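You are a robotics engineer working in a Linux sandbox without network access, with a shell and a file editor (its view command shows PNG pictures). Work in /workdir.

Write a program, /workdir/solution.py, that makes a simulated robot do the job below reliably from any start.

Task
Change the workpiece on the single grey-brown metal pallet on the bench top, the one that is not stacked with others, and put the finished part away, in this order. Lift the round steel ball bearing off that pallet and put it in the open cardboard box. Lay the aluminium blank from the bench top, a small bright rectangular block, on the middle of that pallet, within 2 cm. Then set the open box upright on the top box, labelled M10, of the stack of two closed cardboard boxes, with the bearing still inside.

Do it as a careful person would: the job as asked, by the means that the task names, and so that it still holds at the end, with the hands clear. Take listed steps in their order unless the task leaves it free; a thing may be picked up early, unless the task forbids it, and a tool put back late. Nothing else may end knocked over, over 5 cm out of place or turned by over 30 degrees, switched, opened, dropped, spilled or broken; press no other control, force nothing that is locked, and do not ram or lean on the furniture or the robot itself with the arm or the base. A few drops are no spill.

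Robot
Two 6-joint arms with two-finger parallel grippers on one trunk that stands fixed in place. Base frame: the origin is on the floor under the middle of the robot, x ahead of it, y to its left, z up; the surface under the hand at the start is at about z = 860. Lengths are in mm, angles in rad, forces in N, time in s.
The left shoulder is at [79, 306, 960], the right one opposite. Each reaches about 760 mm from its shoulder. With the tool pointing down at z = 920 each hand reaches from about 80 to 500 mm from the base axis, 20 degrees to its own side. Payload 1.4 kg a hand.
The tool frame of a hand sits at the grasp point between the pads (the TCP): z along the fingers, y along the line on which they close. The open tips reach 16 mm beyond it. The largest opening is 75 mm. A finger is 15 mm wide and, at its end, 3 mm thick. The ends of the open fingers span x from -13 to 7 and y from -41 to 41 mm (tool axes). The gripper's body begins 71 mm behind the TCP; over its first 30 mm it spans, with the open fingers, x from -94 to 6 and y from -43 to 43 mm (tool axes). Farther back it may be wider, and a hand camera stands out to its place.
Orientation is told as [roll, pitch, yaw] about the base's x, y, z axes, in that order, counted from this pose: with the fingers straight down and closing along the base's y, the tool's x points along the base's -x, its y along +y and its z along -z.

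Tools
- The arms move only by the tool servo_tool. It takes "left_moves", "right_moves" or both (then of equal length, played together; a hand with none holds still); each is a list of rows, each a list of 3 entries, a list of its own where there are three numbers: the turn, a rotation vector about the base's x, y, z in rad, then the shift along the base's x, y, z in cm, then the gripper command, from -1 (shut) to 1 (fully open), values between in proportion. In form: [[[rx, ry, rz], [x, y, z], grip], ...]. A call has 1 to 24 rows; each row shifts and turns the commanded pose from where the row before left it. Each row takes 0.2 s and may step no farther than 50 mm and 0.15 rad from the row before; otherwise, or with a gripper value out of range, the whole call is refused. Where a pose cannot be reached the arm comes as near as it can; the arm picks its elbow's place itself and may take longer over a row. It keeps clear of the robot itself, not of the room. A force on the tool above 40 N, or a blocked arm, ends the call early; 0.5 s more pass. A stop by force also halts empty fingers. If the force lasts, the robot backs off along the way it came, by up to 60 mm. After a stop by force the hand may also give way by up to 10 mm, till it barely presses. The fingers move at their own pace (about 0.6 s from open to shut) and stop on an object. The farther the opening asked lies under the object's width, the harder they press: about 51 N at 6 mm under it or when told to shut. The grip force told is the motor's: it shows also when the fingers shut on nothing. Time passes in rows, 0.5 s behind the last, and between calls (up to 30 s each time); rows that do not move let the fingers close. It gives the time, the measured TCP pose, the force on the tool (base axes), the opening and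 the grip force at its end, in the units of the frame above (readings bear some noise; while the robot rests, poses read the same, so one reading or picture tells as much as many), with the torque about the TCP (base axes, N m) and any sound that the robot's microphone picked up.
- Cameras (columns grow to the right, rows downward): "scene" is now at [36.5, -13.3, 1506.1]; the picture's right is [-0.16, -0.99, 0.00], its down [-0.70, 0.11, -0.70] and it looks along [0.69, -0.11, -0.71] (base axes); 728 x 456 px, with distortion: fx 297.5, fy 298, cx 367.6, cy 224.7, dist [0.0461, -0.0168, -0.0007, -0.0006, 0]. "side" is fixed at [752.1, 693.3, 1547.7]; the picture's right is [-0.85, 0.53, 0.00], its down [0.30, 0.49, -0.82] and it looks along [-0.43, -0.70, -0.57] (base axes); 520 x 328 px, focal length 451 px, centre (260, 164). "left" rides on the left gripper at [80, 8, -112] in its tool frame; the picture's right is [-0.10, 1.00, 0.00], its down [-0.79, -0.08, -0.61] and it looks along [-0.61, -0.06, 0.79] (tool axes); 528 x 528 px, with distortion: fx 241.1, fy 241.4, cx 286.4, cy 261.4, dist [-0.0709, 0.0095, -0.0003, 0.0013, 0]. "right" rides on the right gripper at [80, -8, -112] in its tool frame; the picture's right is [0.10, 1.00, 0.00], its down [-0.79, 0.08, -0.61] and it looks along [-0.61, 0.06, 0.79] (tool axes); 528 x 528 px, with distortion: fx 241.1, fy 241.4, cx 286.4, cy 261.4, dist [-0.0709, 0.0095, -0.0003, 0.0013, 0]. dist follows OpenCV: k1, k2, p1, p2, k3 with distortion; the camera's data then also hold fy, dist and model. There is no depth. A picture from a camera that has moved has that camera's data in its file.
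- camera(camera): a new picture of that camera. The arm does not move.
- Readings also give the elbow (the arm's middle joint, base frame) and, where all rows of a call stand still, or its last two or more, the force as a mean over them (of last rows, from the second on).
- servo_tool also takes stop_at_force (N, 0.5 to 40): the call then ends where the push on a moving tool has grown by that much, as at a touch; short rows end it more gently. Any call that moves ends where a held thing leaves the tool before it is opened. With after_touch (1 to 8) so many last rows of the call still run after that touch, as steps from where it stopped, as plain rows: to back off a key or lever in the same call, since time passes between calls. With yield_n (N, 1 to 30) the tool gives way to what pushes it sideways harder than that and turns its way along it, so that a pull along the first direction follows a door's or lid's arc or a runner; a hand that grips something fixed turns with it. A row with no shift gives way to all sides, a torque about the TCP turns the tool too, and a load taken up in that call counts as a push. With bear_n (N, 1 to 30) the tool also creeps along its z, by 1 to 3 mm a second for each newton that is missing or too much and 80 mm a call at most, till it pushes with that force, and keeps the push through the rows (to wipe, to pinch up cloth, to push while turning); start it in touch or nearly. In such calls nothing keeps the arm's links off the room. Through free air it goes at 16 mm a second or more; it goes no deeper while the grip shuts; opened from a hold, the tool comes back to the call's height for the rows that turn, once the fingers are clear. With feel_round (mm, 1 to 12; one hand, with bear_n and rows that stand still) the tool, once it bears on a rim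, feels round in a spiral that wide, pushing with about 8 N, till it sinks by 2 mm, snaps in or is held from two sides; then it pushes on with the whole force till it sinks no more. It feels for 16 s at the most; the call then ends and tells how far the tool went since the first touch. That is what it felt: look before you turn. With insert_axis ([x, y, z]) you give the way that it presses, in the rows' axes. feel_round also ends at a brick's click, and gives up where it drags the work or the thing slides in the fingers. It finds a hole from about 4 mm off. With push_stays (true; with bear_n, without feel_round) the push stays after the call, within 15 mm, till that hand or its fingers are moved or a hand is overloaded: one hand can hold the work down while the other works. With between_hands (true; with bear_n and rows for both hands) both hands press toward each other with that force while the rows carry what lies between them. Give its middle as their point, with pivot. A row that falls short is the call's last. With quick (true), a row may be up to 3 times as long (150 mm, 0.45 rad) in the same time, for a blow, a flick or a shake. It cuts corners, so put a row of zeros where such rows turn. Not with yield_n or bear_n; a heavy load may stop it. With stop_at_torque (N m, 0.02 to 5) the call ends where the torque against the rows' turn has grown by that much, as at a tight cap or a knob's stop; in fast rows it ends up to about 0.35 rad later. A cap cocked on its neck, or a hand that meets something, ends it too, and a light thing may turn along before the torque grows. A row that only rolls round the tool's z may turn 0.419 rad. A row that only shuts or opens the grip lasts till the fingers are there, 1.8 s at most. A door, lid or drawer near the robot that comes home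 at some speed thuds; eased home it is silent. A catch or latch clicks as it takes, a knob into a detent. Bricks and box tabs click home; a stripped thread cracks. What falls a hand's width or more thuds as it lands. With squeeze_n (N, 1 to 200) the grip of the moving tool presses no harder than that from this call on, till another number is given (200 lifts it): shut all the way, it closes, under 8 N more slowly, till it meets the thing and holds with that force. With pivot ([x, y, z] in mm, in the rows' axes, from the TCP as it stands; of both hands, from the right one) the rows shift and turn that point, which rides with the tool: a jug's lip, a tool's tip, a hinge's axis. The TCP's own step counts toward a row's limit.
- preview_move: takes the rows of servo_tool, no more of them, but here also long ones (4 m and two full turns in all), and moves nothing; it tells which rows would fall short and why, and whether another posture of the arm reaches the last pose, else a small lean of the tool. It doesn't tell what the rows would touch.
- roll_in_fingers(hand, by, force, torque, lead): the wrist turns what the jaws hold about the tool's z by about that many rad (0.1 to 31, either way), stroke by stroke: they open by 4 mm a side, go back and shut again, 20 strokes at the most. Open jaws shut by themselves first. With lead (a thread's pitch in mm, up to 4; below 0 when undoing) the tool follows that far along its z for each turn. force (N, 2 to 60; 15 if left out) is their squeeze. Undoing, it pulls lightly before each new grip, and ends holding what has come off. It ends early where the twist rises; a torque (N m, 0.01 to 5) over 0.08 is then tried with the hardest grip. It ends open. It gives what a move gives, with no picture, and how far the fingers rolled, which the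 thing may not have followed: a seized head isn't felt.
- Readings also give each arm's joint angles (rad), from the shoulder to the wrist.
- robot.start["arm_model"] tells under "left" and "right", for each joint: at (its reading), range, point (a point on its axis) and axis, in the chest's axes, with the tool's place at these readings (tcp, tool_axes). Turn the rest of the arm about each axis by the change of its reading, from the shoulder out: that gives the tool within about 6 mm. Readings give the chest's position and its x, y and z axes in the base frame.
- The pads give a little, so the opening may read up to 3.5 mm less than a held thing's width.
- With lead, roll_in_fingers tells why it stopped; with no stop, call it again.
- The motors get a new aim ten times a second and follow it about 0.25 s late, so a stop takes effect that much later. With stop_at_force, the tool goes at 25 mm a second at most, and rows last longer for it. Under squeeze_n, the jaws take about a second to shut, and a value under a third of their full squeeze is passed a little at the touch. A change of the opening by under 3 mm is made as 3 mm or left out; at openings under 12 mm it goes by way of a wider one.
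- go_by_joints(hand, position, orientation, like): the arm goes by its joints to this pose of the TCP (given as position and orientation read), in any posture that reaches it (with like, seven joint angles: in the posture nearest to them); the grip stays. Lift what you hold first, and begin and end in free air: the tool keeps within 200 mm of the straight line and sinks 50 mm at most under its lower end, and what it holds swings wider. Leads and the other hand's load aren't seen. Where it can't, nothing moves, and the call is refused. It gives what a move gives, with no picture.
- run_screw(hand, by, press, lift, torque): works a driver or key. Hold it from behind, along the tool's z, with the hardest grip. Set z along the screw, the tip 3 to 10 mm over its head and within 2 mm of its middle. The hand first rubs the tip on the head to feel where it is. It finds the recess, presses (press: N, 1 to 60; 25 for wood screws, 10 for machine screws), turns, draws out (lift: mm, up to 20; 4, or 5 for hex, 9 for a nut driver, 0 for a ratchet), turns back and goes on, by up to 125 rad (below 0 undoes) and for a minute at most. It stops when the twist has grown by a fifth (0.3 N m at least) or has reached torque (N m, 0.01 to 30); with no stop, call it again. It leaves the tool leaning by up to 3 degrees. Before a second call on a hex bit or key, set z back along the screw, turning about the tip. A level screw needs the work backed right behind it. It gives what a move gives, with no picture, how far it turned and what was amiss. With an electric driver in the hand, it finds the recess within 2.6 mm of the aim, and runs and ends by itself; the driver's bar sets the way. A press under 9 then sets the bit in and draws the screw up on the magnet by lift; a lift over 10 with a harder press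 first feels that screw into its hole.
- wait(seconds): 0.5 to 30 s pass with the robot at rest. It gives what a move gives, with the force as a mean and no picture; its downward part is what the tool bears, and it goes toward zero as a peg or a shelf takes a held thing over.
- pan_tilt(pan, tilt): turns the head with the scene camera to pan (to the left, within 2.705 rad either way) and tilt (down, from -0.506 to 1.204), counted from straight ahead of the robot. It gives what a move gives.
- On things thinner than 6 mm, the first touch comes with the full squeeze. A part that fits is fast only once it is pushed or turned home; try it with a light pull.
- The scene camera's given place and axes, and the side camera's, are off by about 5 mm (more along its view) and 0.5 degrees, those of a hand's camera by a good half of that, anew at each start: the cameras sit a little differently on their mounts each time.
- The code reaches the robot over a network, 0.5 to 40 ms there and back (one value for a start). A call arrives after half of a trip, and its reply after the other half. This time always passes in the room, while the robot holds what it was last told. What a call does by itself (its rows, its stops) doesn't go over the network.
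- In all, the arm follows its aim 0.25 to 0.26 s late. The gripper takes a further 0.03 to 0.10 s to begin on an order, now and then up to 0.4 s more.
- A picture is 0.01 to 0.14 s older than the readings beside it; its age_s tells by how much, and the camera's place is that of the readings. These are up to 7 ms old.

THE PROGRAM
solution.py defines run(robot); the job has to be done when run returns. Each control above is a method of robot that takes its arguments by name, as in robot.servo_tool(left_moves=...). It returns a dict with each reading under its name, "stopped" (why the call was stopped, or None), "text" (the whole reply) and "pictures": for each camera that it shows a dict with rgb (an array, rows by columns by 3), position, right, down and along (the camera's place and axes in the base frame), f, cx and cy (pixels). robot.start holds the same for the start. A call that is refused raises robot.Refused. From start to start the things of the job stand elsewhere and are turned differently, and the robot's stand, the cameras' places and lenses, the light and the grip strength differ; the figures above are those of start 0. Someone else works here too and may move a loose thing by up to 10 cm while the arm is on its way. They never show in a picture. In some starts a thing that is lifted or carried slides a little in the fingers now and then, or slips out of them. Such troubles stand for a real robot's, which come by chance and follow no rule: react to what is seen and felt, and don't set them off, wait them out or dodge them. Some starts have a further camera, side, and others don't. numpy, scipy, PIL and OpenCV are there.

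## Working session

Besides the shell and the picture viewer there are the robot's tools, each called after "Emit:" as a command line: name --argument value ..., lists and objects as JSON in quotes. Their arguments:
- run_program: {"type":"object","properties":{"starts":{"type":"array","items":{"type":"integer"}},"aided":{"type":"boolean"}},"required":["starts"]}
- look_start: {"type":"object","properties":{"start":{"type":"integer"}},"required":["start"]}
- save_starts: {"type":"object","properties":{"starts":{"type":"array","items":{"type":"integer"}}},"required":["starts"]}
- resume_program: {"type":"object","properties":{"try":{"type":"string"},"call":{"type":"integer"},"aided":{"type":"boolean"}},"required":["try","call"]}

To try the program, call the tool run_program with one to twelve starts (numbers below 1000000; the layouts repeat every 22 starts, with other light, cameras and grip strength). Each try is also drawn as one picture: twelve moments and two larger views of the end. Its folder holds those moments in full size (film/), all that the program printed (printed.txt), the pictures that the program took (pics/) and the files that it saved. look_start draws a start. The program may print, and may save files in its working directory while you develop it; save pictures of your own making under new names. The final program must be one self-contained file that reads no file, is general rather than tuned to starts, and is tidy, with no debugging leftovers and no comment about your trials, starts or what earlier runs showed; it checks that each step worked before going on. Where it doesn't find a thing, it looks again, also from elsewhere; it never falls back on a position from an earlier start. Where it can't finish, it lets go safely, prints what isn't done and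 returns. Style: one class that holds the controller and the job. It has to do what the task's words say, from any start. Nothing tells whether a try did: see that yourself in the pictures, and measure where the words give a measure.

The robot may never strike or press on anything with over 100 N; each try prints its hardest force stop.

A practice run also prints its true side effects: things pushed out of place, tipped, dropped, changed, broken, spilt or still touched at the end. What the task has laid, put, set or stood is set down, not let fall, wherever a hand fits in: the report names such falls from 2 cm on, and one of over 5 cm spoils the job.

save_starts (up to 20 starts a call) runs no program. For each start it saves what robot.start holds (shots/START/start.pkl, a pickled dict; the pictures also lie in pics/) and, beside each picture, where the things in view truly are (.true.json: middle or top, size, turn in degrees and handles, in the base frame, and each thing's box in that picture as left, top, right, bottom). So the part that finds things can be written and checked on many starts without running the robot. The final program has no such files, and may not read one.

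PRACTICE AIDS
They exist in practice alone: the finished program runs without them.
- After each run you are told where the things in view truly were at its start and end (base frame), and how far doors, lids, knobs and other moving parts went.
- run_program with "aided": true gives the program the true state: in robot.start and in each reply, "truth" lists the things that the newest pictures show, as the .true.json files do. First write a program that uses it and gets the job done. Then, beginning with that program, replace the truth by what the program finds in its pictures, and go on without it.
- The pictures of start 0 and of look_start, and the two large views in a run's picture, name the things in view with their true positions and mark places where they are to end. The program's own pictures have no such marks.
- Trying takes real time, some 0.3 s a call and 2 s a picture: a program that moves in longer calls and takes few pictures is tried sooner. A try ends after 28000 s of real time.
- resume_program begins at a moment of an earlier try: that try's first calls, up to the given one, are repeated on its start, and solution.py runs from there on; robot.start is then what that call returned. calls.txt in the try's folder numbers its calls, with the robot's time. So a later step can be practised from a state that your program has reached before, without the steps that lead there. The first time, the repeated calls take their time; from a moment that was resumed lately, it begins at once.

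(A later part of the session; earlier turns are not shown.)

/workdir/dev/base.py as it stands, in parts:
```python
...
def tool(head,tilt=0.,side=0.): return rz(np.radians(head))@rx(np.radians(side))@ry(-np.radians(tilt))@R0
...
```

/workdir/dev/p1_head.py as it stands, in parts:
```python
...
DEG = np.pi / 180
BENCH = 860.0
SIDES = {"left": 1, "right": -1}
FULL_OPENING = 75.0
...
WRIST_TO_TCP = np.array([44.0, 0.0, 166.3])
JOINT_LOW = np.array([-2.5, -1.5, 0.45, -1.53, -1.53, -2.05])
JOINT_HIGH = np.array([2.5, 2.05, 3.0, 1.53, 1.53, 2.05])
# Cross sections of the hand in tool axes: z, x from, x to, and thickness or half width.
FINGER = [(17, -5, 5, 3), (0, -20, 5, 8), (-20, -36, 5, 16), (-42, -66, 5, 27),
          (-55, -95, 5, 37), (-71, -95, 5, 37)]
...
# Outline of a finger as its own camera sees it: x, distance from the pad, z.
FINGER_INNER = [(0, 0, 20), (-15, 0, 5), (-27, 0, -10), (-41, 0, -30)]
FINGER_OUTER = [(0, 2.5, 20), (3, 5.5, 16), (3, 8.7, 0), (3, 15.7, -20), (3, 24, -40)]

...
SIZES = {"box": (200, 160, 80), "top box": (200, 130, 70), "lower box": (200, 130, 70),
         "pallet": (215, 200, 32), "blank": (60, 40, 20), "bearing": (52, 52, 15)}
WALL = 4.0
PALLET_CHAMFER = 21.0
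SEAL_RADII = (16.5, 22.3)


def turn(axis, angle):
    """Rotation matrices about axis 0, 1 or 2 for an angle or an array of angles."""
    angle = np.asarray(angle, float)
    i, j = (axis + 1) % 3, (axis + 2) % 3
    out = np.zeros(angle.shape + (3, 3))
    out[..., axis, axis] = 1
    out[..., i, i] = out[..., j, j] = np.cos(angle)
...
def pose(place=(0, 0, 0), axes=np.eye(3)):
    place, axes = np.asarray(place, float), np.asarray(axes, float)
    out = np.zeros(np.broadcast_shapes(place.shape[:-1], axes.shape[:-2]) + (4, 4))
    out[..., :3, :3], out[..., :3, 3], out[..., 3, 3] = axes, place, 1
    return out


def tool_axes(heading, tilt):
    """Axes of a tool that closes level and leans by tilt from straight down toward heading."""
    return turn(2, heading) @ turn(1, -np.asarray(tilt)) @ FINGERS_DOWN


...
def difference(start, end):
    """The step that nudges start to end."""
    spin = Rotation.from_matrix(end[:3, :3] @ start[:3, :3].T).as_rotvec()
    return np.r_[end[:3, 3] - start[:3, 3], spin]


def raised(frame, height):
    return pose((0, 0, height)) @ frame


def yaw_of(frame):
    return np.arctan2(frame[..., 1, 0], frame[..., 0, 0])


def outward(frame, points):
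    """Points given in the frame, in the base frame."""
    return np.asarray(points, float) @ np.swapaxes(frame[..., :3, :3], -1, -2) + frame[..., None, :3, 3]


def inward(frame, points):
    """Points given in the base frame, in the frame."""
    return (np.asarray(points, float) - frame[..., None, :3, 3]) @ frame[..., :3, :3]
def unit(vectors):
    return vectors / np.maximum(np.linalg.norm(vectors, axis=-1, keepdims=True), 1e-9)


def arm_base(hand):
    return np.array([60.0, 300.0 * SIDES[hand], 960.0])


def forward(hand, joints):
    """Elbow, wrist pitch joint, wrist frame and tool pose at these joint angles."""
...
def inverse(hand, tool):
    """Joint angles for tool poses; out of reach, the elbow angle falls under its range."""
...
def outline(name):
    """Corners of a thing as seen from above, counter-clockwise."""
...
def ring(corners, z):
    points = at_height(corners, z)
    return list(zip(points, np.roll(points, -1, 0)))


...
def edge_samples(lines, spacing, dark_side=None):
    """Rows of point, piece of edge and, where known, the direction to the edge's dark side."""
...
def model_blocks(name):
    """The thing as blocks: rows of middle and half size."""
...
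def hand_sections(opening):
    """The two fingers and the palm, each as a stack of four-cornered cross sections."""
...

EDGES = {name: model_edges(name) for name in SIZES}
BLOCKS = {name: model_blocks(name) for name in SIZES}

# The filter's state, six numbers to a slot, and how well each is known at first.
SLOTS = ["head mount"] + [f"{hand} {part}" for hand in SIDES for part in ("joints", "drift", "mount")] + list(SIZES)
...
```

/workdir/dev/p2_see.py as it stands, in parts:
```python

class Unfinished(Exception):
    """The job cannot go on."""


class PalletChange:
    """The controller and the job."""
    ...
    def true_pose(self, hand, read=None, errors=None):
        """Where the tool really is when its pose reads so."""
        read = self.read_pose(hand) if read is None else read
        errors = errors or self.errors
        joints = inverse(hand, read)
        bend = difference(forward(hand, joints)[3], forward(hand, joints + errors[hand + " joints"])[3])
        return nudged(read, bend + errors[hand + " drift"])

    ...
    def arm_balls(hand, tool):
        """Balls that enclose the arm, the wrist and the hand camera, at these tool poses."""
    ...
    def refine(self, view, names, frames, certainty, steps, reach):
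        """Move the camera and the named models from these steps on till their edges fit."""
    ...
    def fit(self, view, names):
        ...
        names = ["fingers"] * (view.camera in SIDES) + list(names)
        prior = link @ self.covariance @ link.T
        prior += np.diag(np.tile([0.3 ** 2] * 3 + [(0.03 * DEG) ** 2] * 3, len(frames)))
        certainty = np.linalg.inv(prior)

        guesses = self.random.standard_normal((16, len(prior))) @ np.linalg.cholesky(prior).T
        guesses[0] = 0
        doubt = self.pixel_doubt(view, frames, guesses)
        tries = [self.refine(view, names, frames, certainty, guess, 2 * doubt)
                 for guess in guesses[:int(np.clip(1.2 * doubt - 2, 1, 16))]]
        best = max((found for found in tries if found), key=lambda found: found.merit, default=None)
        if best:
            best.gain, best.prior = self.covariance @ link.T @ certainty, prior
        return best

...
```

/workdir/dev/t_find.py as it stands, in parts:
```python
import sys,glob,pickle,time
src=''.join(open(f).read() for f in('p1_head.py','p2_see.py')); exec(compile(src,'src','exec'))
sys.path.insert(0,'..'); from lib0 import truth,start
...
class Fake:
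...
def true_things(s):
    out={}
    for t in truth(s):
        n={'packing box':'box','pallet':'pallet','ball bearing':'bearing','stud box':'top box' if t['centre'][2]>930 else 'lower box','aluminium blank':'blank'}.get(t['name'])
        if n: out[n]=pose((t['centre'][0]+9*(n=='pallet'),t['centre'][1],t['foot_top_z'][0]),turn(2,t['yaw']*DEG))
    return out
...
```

View /workdir/v/a.png

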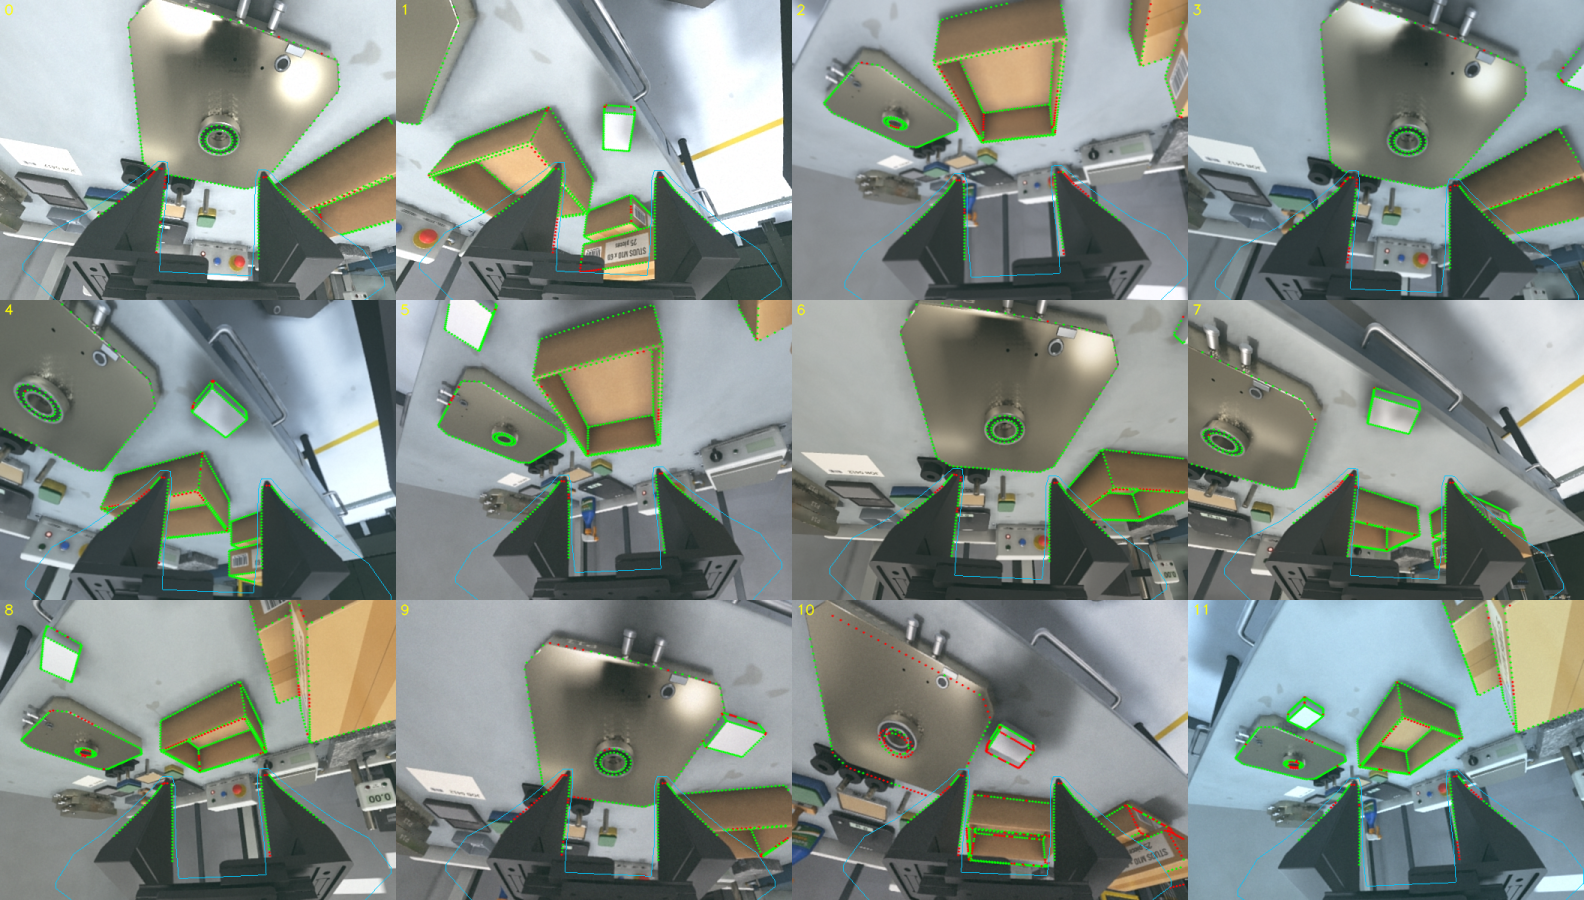

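```bash
cd /workdir/dev; python3 - <<'E'
s=open('p1_head.py').read()
s=s.replace("FINGER_INNER = [(0, 0, 20), (-15, 0, 5), (-27, 0, -10), (-41, 0, -30)]","FINGER_INNER = [(0, 0, 16.4), (-16, 0, 1.4), (-27, 0, -13.6), (-40.5, 0, -33.6)]")
s=s.replace("FINGER_OUTER = [(0, 2.5, 20), (3, 5.5, 16), (3, 8.7, 0), (3, 15.7, -20), (3, 24, -40)]","FINGER_OUTER = [(3, 5.5, 12.4), (3, 8.5, -3.6), (3, 15.6, -23.6), (3, 24, -43.6)]")
s=s.replace("FINGER = [(17, -5, 5, 3), (0, -20, 5, 8), (-20, -36, 5, 16), (-42, -66, 5, 27),","FINGER = [(16, -5, 5, 3), (0, -18, 5, 8), (-20, -34, 5, 15), (-42, -62, 5, 25),")
s=s.replace("[-2.5, -1.5, 0.45,","[-2.5, -1.5, 0.52,")
s=s.replace('''EDGES = {name''','''def hand_points(opening):
    """Points all over the fingers and the palm, in tool axes."""
    points = []
    for part in hand_sections(opening):
        for near, far in zip(part, part[1:]):
            for share in np.linspace(0, 1, int(np.abs(far - near).max() / 16) + 1, endpoint=False):
                corners = near + share * (far - near)
                points += [corners, edge_samples(list(zip(corners, np.roll(corners, 1, 0))), 22)[:, 0]]
    return np.concatenate(points)


def body_points(name):
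    """Points on the foot and top outlines of a thing."""
    corners = outline(name)
    lines = ring(corners, 0) + ring(corners, SIZES[name][2])
    return np.r_[np.array(lines)[:, 0], edge_samples(lines, 16)[:, 0]]


def distance_to(name, frame, points):
    """Distance of points from a thing; negative inside it."""
    local = (points - frame[:3, 3]) @ frame[:3, :3]
    nearest = np.inf
    for middle, half in BLOCKS[name]:
        beyond = np.abs(local - middle) - half
        nearest = np.minimum(nearest, np.linalg.norm(np.maximum(beyond, 0), axis=-1) + np.minimum(beyond.max(-1), 0))
    return nearest


def line(start, end, count):
    """Poses on the straight way from start to end, both included."""
    step = difference(start, end)
    share = np.linspace(0, 1, count)[:, None]
    return pose(start[:3, 3] + share * step[:3], Rotation.from_rotvec(share * step[3:]).as_matrix() @ start[:3, :3])


def combinations(*choices):
    return [grid.ravel() for grid in np.meshgrid(*choices, indexing="ij")]


EDGES = {name''')
s=s.replace('''BLOCKS = {name: model_blocks(name) for name in SIZES}
''','''BLOCKS = {name: model_blocks(name) for name in SIZES}
BODIES = {name: body_points(name) for name in SIZES}
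''')
s=s.replace('''def raised(frame, height):
    return pose((0, 0, height)) @ frame
''','''def raised(frame, height):
    return pose(np.multiply.outer(height, (0, 0, 1))) @ frame


def backed_off(tool, up, back=0.0, lean=0.0):
    """Tool poses lifted by up, drawn back against their heading and leaning further by lean."""
    ahead = np.cross(tool[..., :3, 1], (0, 0, 1))
    place = tool[..., :3, 3] + np.multiply.outer(up, (0, 0, 1)) - np.asarray(back)[..., None] * ahead
    return pose(place, tool[..., :3, :3] @ turn(1, -np.asarray(lean)))


def tilt_of(frame):
    """The angle between a frame's z and the vertical, up or down."""
    return np.arccos(np.minimum(np.abs(frame[..., 2, 2]), 1))
''')
open('p1_head.py','w').write(s)
s=open('p2_see.py').read()
s=s.replace("""        tries = [self.refine(view, names, frames, certainty, guess, 2 * doubt)
                 for guess in guesses[:int(np.clip(1.2 * doubt - 2, 1, 16))]]
""","""        tries = [self.refine(view, names, frames, certainty, guess, (2 + number % 2) * doubt)
                 for number, guess in enumerate(guesses[:int(np.clip(1.5 * doubt, 3, 16))])]
""")
s=s.replace('''class Unfinished(Exception):
    """The job cannot go on."""
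''','''class Setback(Exception):
    """A step did not go as planned."""
''')
open('p2_see.py','w').write(s)
E
cat > p3_plan.py <<'E'

    # ------------------------------------------------------------------ planning

    def joint_margin(self, hand, tools):
        joints = inverse(hand, tools) - self.errors[hand + " joints"]
        return np.minimum(joints - JOINT_LOW, JOINT_HIGH - joints).min(-1)

    def clearance(self, hand, tools, opening, things, floor=None):
        """The least distance of hand and arm from the things; the fingers may come down on floor."""
        points = outward(tools, hand_points(opening))
        if floor is not None:
            points[..., 2] = np.maximum(points[..., 2], floor + 18)
        middles, radii = self.arm_balls(hand, tools)
        points = np.concatenate([points, middles], -2)
        nearest = points[..., 2] - BENCH
        for name, frame in things.items():
            nearest = np.minimum(nearest, distance_to(name, frame, points))
        return (nearest - np.r_[np.zeros(points.shape[-2] - len(radii)), radii]).min(-1)

    def easiest(self, hand, options, cost, opening, things, floor=None):
        """Of options, each a run of tool poses, the best one's number and its ease (1 is ample, 0 none)."""
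        ease = np.minimum(self.joint_margin(hand, options).min(1) / 0.18, 1)
        order = np.argsort(cost - ease)
        order = order[ease[order] > 0]
        best, best_ease, best_worth = None, -1.0, -np.inf
        for first in range(0, min(len(order), 240), 16):
            batch = order[first:first + 16]
            if ease[batch[0]] - cost[batch[0]] <= best_worth:
                break
            room = self.clearance(hand, options[batch], opening, things, floor).min(1)
            for number, value in zip(batch, np.minimum(ease[batch], (room - 3) / 14)):
                if value > 0 and value - cost[number] > best_worth:
                    best, best_ease, best_worth = number, value, value - cost[number]
        return best, best_ease

    @staticmethod
    def without(things, *names):
        return {name: frame for name, frame in things.items() if name not in names}

    def plan_pick(self, hand, name, things, tilt_wanted):
        """How to take the bearing or the blank with the fingertips: a pose above it and one at it."""
        thing = things[name]
        headings = np.arange(0, 360, 10) * DEG if name == "bearing" else yaw_of(thing) + np.arange(4) * np.pi / 2
        heading, tilt, lean = combinations(headings, np.arange(0, 46, 4) * DEG, np.array([0, 8, 16]) * DEG)
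        axes = tool_axes(heading, tilt)
        place = thing[:3, 3] - axes @ PINCH
        place[:, 2] = thing[2, 3] + TIP_GAP[name] - (axes @ TIP)[:, 2]
        at = pose(place, axes)
        above = backed_off(at, 70.0, 15.0, lean)
        lengthwise = (name == "blank") & (np.abs(np.sin(heading - yaw_of(thing))) > 0.5)
        cost = (0.9 * np.abs(tilt - tilt_wanted) + 0.3 * lean + 0.45 * lengthwise
                + 0.08 * np.abs(inverse(hand, at)[:, 5]))
        best = SimpleNamespace(ease=-1.0, worth=-np.inf)
        for wide in set(lengthwise):
            chosen = np.flatnonzero(lengthwise == wide)
            width = SIZES[name][0 if wide else 1]
            opening = min(width + 24, FULL_OPENING)
            options = np.stack([above, backed_off(at, 35.0, 7.0, lean / 2), at], 1)[chosen]
            number, ease = self.easiest(hand, options, cost[chosen], opening, self.without(things, name), thing[2, 3])
            if number is not None and ease - cost[chosen[number]] > best.worth:
                k = chosen[number]
                best = SimpleNamespace(above=above[k], at=at[k], width=width, opening=opening, tilt=tilt[k],
                                       ease=ease, worth=ease - cost[k])
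        return best

    def plan_lay(self, hand, name, things, spots, spot_cost, rise, grip=None):
        """How to lay a small thing on one of the spots; grip is its pose in the tool, if held already."""
        tilts = np.arange(0, 42, 4) * DEG
        if grip is not None:
            level = np.arctan2(-grip[0, 2], -grip[2, 2])
            tilts = level + np.arange(-24, 25, 4) * DEG
            tilts = tilts[tilts > -10 * DEG]
        toward = spots[0] - arm_base(hand)
        headings = np.arctan2(toward[1], toward[0]) + np.arange(-96, 97, 8) * DEG
        spot, heading, tilt, lean = combinations(np.arange(len(spots)), headings, tilts, np.array([0, 8, 16]) * DEG)
        axes = tool_axes(heading, tilt)
        middle, lowest = PINCH, TIP[None]
        if grip is not None:
            middle = outward(grip, [(0, 0, SIZES[name][2] / 2)])[0]
            lowest = np.r_[lowest, outward(grip, BODIES[name])]
        place = spots[spot] - axes @ middle
        place[:, 2] = spots[spot, 2] - (axes @ lowest.T)[:, 2].min(1)
        at = pose(place, axes)
        above = backed_off(at, rise, 0.0, lean)
        cost = spot_cost[spot] + 0.3 * lean + 0.08 * np.abs(inverse(hand, at)[:, 5])
        cost += 0.4 * np.abs(tilt - 22 * DEG) if grip is None else 1.5 * np.abs(tilt - level)
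        options = np.stack([above, backed_off(at, rise / 2, 0.0, lean / 2), at], 1)
        k, ease = self.easiest(hand, options, cost, SIZES[name][1] + 10, self.without(things, name), spots[0, 2])
        if k is None:
            return SimpleNamespace(ease=-1.0)
        return SimpleNamespace(above=above[k], at=at[k], tilt=tilt[k], ease=ease)

    def plan_into_box(self, hand, things, grip=None):
        x, y = combinations(np.arange(-36, 37, 12), np.arange(-24, 25, 12))
        spots = outward(things["box"], np.c_[x, y, np.full(len(x), WALL)])
        return self.plan_lay(hand, "bearing", things, spots, np.hypot(x, y) / 200, SIZES["box"][2] + 18.0, grip)

    def plan_onto_pallet(self, hand, things, grip=None):
        spots = outward(things["pallet"], [(0, 0, SIZES["pallet"][2])])
        return self.plan_lay(hand, "blank", self.without(things, "bearing"), spots, np.zeros(1), 35.0, grip)

    def plan_bearing(self, things):
        """The way the right hand takes the bearing into the box."""
        drop = self.plan_into_box("right", things)
        if drop.ease <= 0:
            return drop
        pick = self.plan_pick("right", "bearing", things, drop.tilt)
        pick.ease = min(pick.ease, drop.ease)
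        return pick

    def plan_blank(self, things):
        """The way the right hand takes the blank onto the pallet."""
        lay = self.plan_onto_pallet("right", things)
        return self.plan_pick("right", "blank", self.without(things, "bearing"), lay.tilt) if lay.ease > 0 else lay

    @staticmethod
    def wall_grips(offsets):
        """Tool poses in the box's frame that pinch a wall, leaning along it, and how awkward each is."""
        length, width, height = SIZES["box"]
        quarter, side, offset, tilt = combinations(np.arange(4), (-1, 1), offsets, np.arange(16, 61, 4) * DEG)
        across = np.where(quarter % 2, length, width) / 2 - WALL / 2
        along = np.where(quarter % 2, width, length) / 2
        place = np.c_[offset * along, side * across, np.full(len(tilt), height - GRIP_DEPTH)]
        grips = pose(np.einsum("nij,nj->ni", turn(2, quarter * np.pi / 2), place), tool_axes(quarter * np.pi / 2, tilt))
        return grips, 0.12 * (quarter % 2) + 0.9 * np.abs(offset) + 0.5 * np.maximum(tilt - 36 * DEG, 0)

    def plan_box(self, hand, things, goals, goal_cost, offsets=(0.0,), grips=None):
        """How to take the box by a wall and set it at one of the goals."""
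        grips, grip_cost = self.wall_grips(offsets) if grips is None else (grips, np.zeros(len(grips)))
        at = things["box"] @ grips
        picks = np.stack([backed_off(at, 62.0, 35.0), backed_off(at, 30.0, 15.0), raised(at, 15.0), at], 1)
        ease = np.minimum(self.joint_margin(hand, picks).min(1) / 0.18, 1)
        usable = np.flatnonzero(ease > 0)
        if len(usable):
            room = self.clearance(hand, picks[usable], WALL_OPENING, self.without(things, "bearing")).min(1)
            ease[usable] = np.minimum(ease[usable], (room - 3) / 14)
        best = SimpleNamespace(ease=-1.0, worth=-np.inf)
        for k in np.argsort(grip_cost - ease):
            if ease[k] <= 0 or ease[k] - grip_cost[k] <= best.worth:
                continue
            goal, set_ease = self.plan_set(hand, things, goals, goal_cost, grips[k])
            both = min(ease[k], set_ease)
            if goal is not None and both - grip_cost[k] - goal_cost[goal] > best.worth:
                best = SimpleNamespace(hand=hand, grip=grips[k], goal=goals[goal], ease=both,
                                       worth=both - grip_cost[k] - goal_cost[goal])
        return best

    def plan_set(self, hand, things, goals, goal_cost, grip):
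        """At which of the goals the box, held so, is set down and left most easily."""
        at = goals @ grip
        over = raised(at, CARRY_GAP if goals[0, 2, 3] > BENCH + 20 else 15.0)
        options = np.stack([backed_off(at, 50.0, 45.0), over, at], 1)
        return self.easiest(hand, options, goal_cost, WALL_OPENING, self.without(things, "box", "bearing"))

    @staticmethod
    def stack_goals(things):
        """Poses of the box on the top box; square on it is best."""
        angle = np.arange(0, 360, 7.5) * DEG
        goals = things["top box"] @ pose((0, 0, SIZES["top box"][2]), turn(2, angle))
        return goals, 0.25 * np.abs(np.sin(angle))

    def plan_stacking(self, things):
        return self.plan_box("left", things, *self.stack_goals(things))

    def free_places(self, things):
        """Poses of the box on bare bench top, well off the other things."""
        x, y, angle = combinations(np.arange(400, 701, 15), np.arange(-150, 201, 15), np.arange(0, 180, 15) * DEG)
        places = pose(np.c_[x, y, np.full(len(x), BENCH)], turn(2, angle))
        x, y = combinations(np.linspace(-0.5, 0.5, 11), np.linspace(-0.5, 0.5, 9))
        foot = outward(places, np.c_[x * SIZES["box"][0], y * SIZES["box"][1], np.full(len(x), 8.0)])
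        free = self.bench_margin(foot).min(1) > 12
        for name, frame in self.without(things, "box").items():
            if name != "bearing" or self.support_of("bearing") == "bench":
                level = foot[free] * (1, 1, 0) + (0, 0, frame[2, 3] + 5)
                free[free] = distance_to(name, frame, level).min(1) > 22
        return places[free]

    def plan_shift(self, things, ease_of, at_least):
        """How to move the box to a place on the bench where ease_of(things) is better than at_least."""
        places = self.free_places(things)
        if not len(places):
            return None
        right, left = (places[:, :2, 3] - arm_base(hand)[:2] for hand in ("right", "left"))
        askew = np.abs(np.sin(yaw_of(places) - np.arctan2(left[:, 1], left[:, 0])))
        guess = (np.maximum(np.linalg.norm(right, axis=1) - 555, 0) / 60 + np.maximum(np.linalg.norm(left, axis=1) - 600, 0) / 80
                 + 0.35 * askew + np.linalg.norm(places[:, :3, 3] - things["box"][:3, 3], axis=1) / 600)
        best, best_worth = None, at_least
        for _ in range(24):
            k = guess.argmin()
            near = np.linalg.norm(places[:, :3, 3] - places[k, :3, 3], axis=1) < 25
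            guess[near] += 0.25 * np.cos(yaw_of(places[near]) - yaw_of(places[k])) ** 2
            guess[k] = np.inf
            there = ease_of({**things, "box": places[k]})
            if there <= best_worth:
                continue
            goals = places[k] @ pose((0, 0, 0), turn(2, [0, np.pi]))
            swing = 0.1 * (1 - np.cos(yaw_of(goals) - yaw_of(things["box"])))
            for hand in SIDES:
                plan = self.plan_box(hand, things, goals, swing, offsets=(0.0, -0.3, -0.6))
                worth = min(there, plan.worth + 0.4)
                if plan.ease > 0.15 and worth > best_worth and self.carry_way(hand, things, plan.grip, plan.goal):
                    best, best_worth = plan, worth
            if best_worth > 0.92:
                break
        return best

    def carry_way(self, hand, things, grip, goal):
        """Tool poses that take the box, upright, from where it is to just over the goal; None if there are none."""
        start, others = things["box"], self.without(things, "box", "bearing")
        if self.support_of("bearing") not in ("box", None):
            others["bearing"] = things["bearing"]
        up = goal[2, 3] > BENCH + 20
        inward_way = unit((arm_base(hand) - start[:3, 3]) * (1, 1, 0))
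        aside = np.cross(inward_way, (0, 0, 1))
        best, best_worth = None, 0.1
        for gap in (CARRY_GAP,) if up else (12.0, 50.0):
            end = raised(goal, gap)
            first = raised(start, max(BENCH + min(gap, 20.0) - start[2, 3], 0))
            for share, nearer, across in zip(*combinations((0, 0.25, 0.5), (0, 50, 100, 150), (0, -50, 50))):
                via = line(first, end, 5)[int(4 * share)]
                via[:3, 3] += nearer * inward_way + across * aside
                via[2, 3] = end[2, 3]
                cost = gap / 200 + (nearer + abs(across)) / 1000
                if 1 - cost <= best_worth:
                    continue
                boxes = np.r_[line(first, via, 8), line(via, end, 8)]
                ease = min(self.joint_margin(hand, boxes @ grip).min() / 0.12, 1)
                if ease - cost <= best_worth:
                    continue
                points = outward(boxes, BODIES["box"])
                rooms = np.min([distance_to(name, frame, points).min(1) for name, frame in others.items()], 0)
                rooms = np.minimum(rooms, self.clearance(hand, boxes @ grip, WALL, others))
                ease = min(ease, (rooms.min() - 3) / max(min(rooms[0], rooms[-1], 28) - 3, 3))
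                if rooms.min() > 3 and ease - cost > best_worth:
                    best, best_worth = [first @ grip, via @ grip, end @ grip], ease - cost
        return best

    def route(self, hand, goal):
        """Tool poses along a way by the joints to the goal that keeps off the things."""
        start = self.true_pose(hand)
        a, b = inverse(hand, start), inverse(hand, goal)
        held = self.held[hand]
        things = self.without(self.things, held.name if held else None)
        lifted = [backed_off(line(start, goal, 5)[k], up, back, lean * DEG)
                  for up in (25.0, 60.0, 110.0, 170.0) for k in (0, 1, 2, 3, 4)
                  for back, lean in ((0.0, 0), (30.0, 10), (80.0, 20))]
        vias = np.r_[[(a + b) / 2], inverse(hand, np.array(lifted))[self.joint_margin(hand, np.array(lifted)) > 0.03]]
        share = np.linspace(0, 1, 12)[:, None]
        ways = forward(hand, np.concatenate([a + share * (vias - a)[:, None],
                                             vias[:, None] + share[1:] * (b - vias)[:, None]], 1))[3]
        lengths = np.linalg.norm(np.diff(ways[..., :3, 3], axis=1), axis=2).sum(1)
        best, best_lack = None, np.inf
        for way in ways[np.argsort(lengths)]:
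            rooms = self.clearance(hand, way, self.opening[hand], things)
            if held:
                points = outward(way @ held.grip, BODIES[held.name])
                for name, frame in things.items():
                    rooms = np.minimum(rooms, distance_to(name, frame, points).min(1))
            from_ends = np.linalg.norm(way[:, None, :3, 3] - way[[0, -1], :3, 3], axis=2)
            lack = (np.minimum((rooms[[0, -1]] + 0.15 * from_ends).min(1), 22 if held else 40) - rooms).max()
            if not held:
                lowest = np.minimum((way[[0, -1], 2, 3] + 0.3 * from_ends).min(1), BENCH + 130)
                lack = max(lack, (lowest - way[:, 2, 3]).max() - 10)
            if lack < best_lack:
                best, best_lack = way, lack
            if lack < 3:
                break
        return list(best[1:-1]) + [goal]
E
python3 - <<'E'
s=open('/workdir/dev/p1_head.py').read()
s=s.replace('''SEAL_RADII = (16.5, 22.3)
''','''SEAL_RADII = (16.5, 22.3)

# Grasps: the lowest corner of a fingertip and the spot that pinches small things, in tool axes.
TIP, PINCH = np.array([4.0, 0.0, 16.0]), np.array([-3.0, 0.0, 8.0])
TIP_GAP = {"bearing": 2.5, "blank": 4.0}
GRIP_DEPTH = 26.0
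WALL_OPENING = 44.0
CARRY_GAP = 30.0
''')
open('/workdir/dev/p1_head.py','w').write(s)
E
cat > t_plan.py <<'E'
import sys,time
src=''.join(open(f).read() for f in('p1_head.py','p2_see.py','p3_plan.py')); exec(compile(src,'src','exec'))
sys.path.insert(0,'..'); from lib0 import truth,start
np.set_printoptions(precision=0,suppress=True,linewidth=170)
exec(open('t_find.py').read().split("class Fake")[1].join(["class Fake",""]).split("if __name__")[0])
for s in range(22):
    J=PalletChange(Fake(start(s))); T=true_things(s); J.things=T; edge=T['pallet'][0,3]-165
    J.bench_margin=lambda p:p[...,0]-edge; J.support_of=lambda n:'pallet'
    t=time.time()
    def ease_of(th):
        e=J.plan_bearing(th).ease
        if e>0: e=min(e,J.plan_blank(th).ease)
        if e>0: e=min(e,J.plan_stacking(th).ease)
        return e
    a,b,c=J.plan_bearing(T),J.plan_blank(T),J.plan_stacking(T); e=min(a.ease,b.ease,c.ease)
    out='%2d %.2f %.2f %.2f'%(s,a.ease,b.ease,c.ease)
    if e<.7:
        p=J.plan_shift(T,ease_of,max(e+.15,.1))
        if p:
            out+=' -> %s %s %d (was %s %d) ease %.2f tilt %d off %s'%(p.hand,p.goal[:2,3],yaw_of(p.goal)/DEG,T['box'][:2,3],yaw_of(T['box'])/DEG,p.ease,tilt_of(p.grip)/DEG,p.grip[:2,3]); T['box']=p.goal
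            a,b,c=J.plan_bearing(T),J.plan_blank(T),J.plan_stacking(T); out+=' now %.2f %.2f %.2f'%(a.ease,b.ease,c.ease)
        else: out+=' no shift'
    if min(a.ease,b.ease,c.ease)>0:
        T2={**T,'blank':raised(T['pallet'],32)}; J.support_of=lambda n:'box'
        out+=' | bear %d blank %d w%d box %d %s yaw %d way %s'%(a.tilt/DEG,b.tilt/DEG,b.width,tilt_of(c.grip)/DEG,c.grip[:2,3],yaw_of(c.goal)/DEG,J.carry_way('left',T2,c.grip,c.goal) is not None)
    print(out,'%.1fs'%(time.time()-t))
E
python3 t_plan.py
```

```text
 0 1.00 0.96 1.00 | bear 28 blank 24 w40 box 40 [  0. -78.] yaw 0 way True 0.3s
 1 0.29 1.00 1.00 -> left [550.  15.] -90 (was [571.  32.] -19) ease 1.00 tilt 40 off [  0. -78.] now 1.00 1.00 1.00 | bear 32 blank 28 w40 box 36 [  0. -78.] yaw 0 way True 2.8s
 2 -1.00 1.00 1.00 -> left [505.  30.] 135 (was [590.  64.] 98) ease 1.00 tilt 36 off [ 0. 78.] now 1.00 1.00 1.00 | bear 24 blank 28 w40 box 36 [ 0. 78.] yaw 180 way True 1.0s
 3 0.63 1.00 1.00 -> left [520.  15.] 119 (was [578.  11.] 97) ease 1.00 tilt 36 off [ 0. 78.] now 1.00 1.00 1.00 | bear 28 blank 36 w60 box 36 [ 0. 78.] yaw 180 way True 1.0s
 4 0.21 0.98 1.00 -> right [550.   0.] 135 (was [607.  11.] 96) ease 1.00 tilt 44 off [-98.   0.] now 1.00 1.00 1.00 | bear 28 blank 32 w60 box 44 [ 0. 78.] yaw 180 way True 1.0s
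 5 1.00 1.00 1.00 | bear 28 blank 24 w40 box 36 [  0. -78.] yaw 0 way True 0.3s
 6 -1.00 1.00 0.69 -> right [565.   0.] 135 (was [624.   3.] 71) ease 1.00 tilt 48 off [-98.   0.] now 1.00 1.00 1.00 | bear 32 blank 36 w60 box 36 [ 0. 78.] yaw 180 way True 3.2s
 7 0.31 1.00 1.00 -> left [505.  30.] 135 (was [576.  -6.] -176) ease 1.00 tilt 32 off [ -0. -78.] now 1.00 0.98 1.00 | bear 24 blank 32 w40 box 36 [ 0. 78.] yaw 180 way True 1.1s
 8 -1.00 1.00 0.68 -> left [535.  30.] 119 (was [614.  98.] -166) ease 0.69 tilt 56 off [ 0. 78.] now 1.00 1.00 1.00 | bear 32 blank 32 w60 box 36 [ 0. 78.] yaw 180 way True 8.6s
 9 0.20 1.00 1.00 -> left [550. -45.] -30 (was [617. -11.] 14) ease 1.00 tilt 44 off [ 0. 78.] now 0.96 1.00 1.00 | bear 24 blank 28 w40 box 40 [ 0. 78.] yaw 0 way True 1.1s
10 -1.00 1.00 1.00 -> left [505.  30.] 150 (was [557.  81.] 91) ease 0.84 tilt 27 off [ 0. 78.] now 1.00 1.00 1.00 | bear 24 blank 32 w60 box 36 [ 0. 78.] yaw 180 way True 1.2s
11 -1.00 0.98 1.00 -> left [580.  30.] -45 (was [620.  47.] 13) ease 0.73 tilt 44 off [ 0. 78.] now 0.74 1.00 1.00 | bear 36 blank 40 w60 box 36 [  0. -78.] yaw 0 way True 10.1s
12 1.00 1.00 1.00 | bear 28 blank 24 w40 box 36 [  0. -78.] yaw 0 way True 0.2s
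13 -1.00 1.00 0.51 -> left [565. -45.] 90 (was [713.  18.] 91) ease 0.51 tilt 59 off [98. -0.] now 1.00 1.00 1.00 | bear 28 blank 36 w60 box 44 [ 0. 78.] yaw 180 way True 8.5s
14 -1.00 1.00 0.92 -> right [535.  45.] 165 (was [677.  -8.] -158) ease 0.82 tilt 51 off [30. 78.] now 0.81 0.94 1.00 | bear 36 blank 44 w40 box 44 [ 0. 78.] yaw 180 way True 8.9s
15 -1.00 1.00 0.51 -> left [580.  15.] -45 (was [701.  -7.] -68) ease 0.48 tilt 59 off [-98.   0.] now 0.68 0.64 1.00 | bear 36 blank 36 w40 box 44 [  0. -78.] yaw 0 way True 9.7s
16 -1.00 1.00 1.00 -> right [580. -45.] 90 (was [647.  11.] 16) ease 0.60 tilt 51 off [-30.  78.] now 1.00 1.00 1.00 | bear 32 blank 36 w60 box 48 [ 0. 78.] yaw 180 way True 8.8s
17 -1.00 1.00 0.92 -> left [505.  15.] 90 (was [658.  33.] 103) ease 1.00 tilt 44 off [98. -0.] now 1.00 1.00 1.00 | bear 24 blank 28 w60 box 36 [ 0. 78.] yaw 180 way True 1.5s
18 0.20 1.00 1.00 -> left [520.  15.] -30 (was [584.  21.] -20) ease 1.00 tilt 36 off [ 0. 78.] now 1.00 1.00 1.00 | bear 28 blank 32 w40 box 36 [  0. -78.] yaw 0 way True 1.0s
19 0.28 1.00 1.00 -> right [535. -45.] 150 (was [539. -44.] -139) ease 1.00 tilt 36 off [ 0. 78.] now 1.00 1.00 1.00 | bear 24 blank 24 w60 box 36 [ -0. -78.] yaw 180 way True 1.1s
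20 -1.00 1.00 0.51 -> right [535. -15.] 150 (was [659.   0.] 68) ease 1.00 tilt 48 off [-98.   0.] now 1.00 1.00 1.00 | bear 28 blank 44 w40 box 36 [ 0. 78.] yaw 180 way True 0.6s
21 0.26 0.71 1.00 -> left [415.  45.] -90 (was [550.  59.] -2) ease 1.00 tilt 40 off [  0. -78.] now 1.00 0.72 1.00 | bear 24 blank 12 w40 box 32 [  0. -78.] yaw 0 way True 7.1s
```

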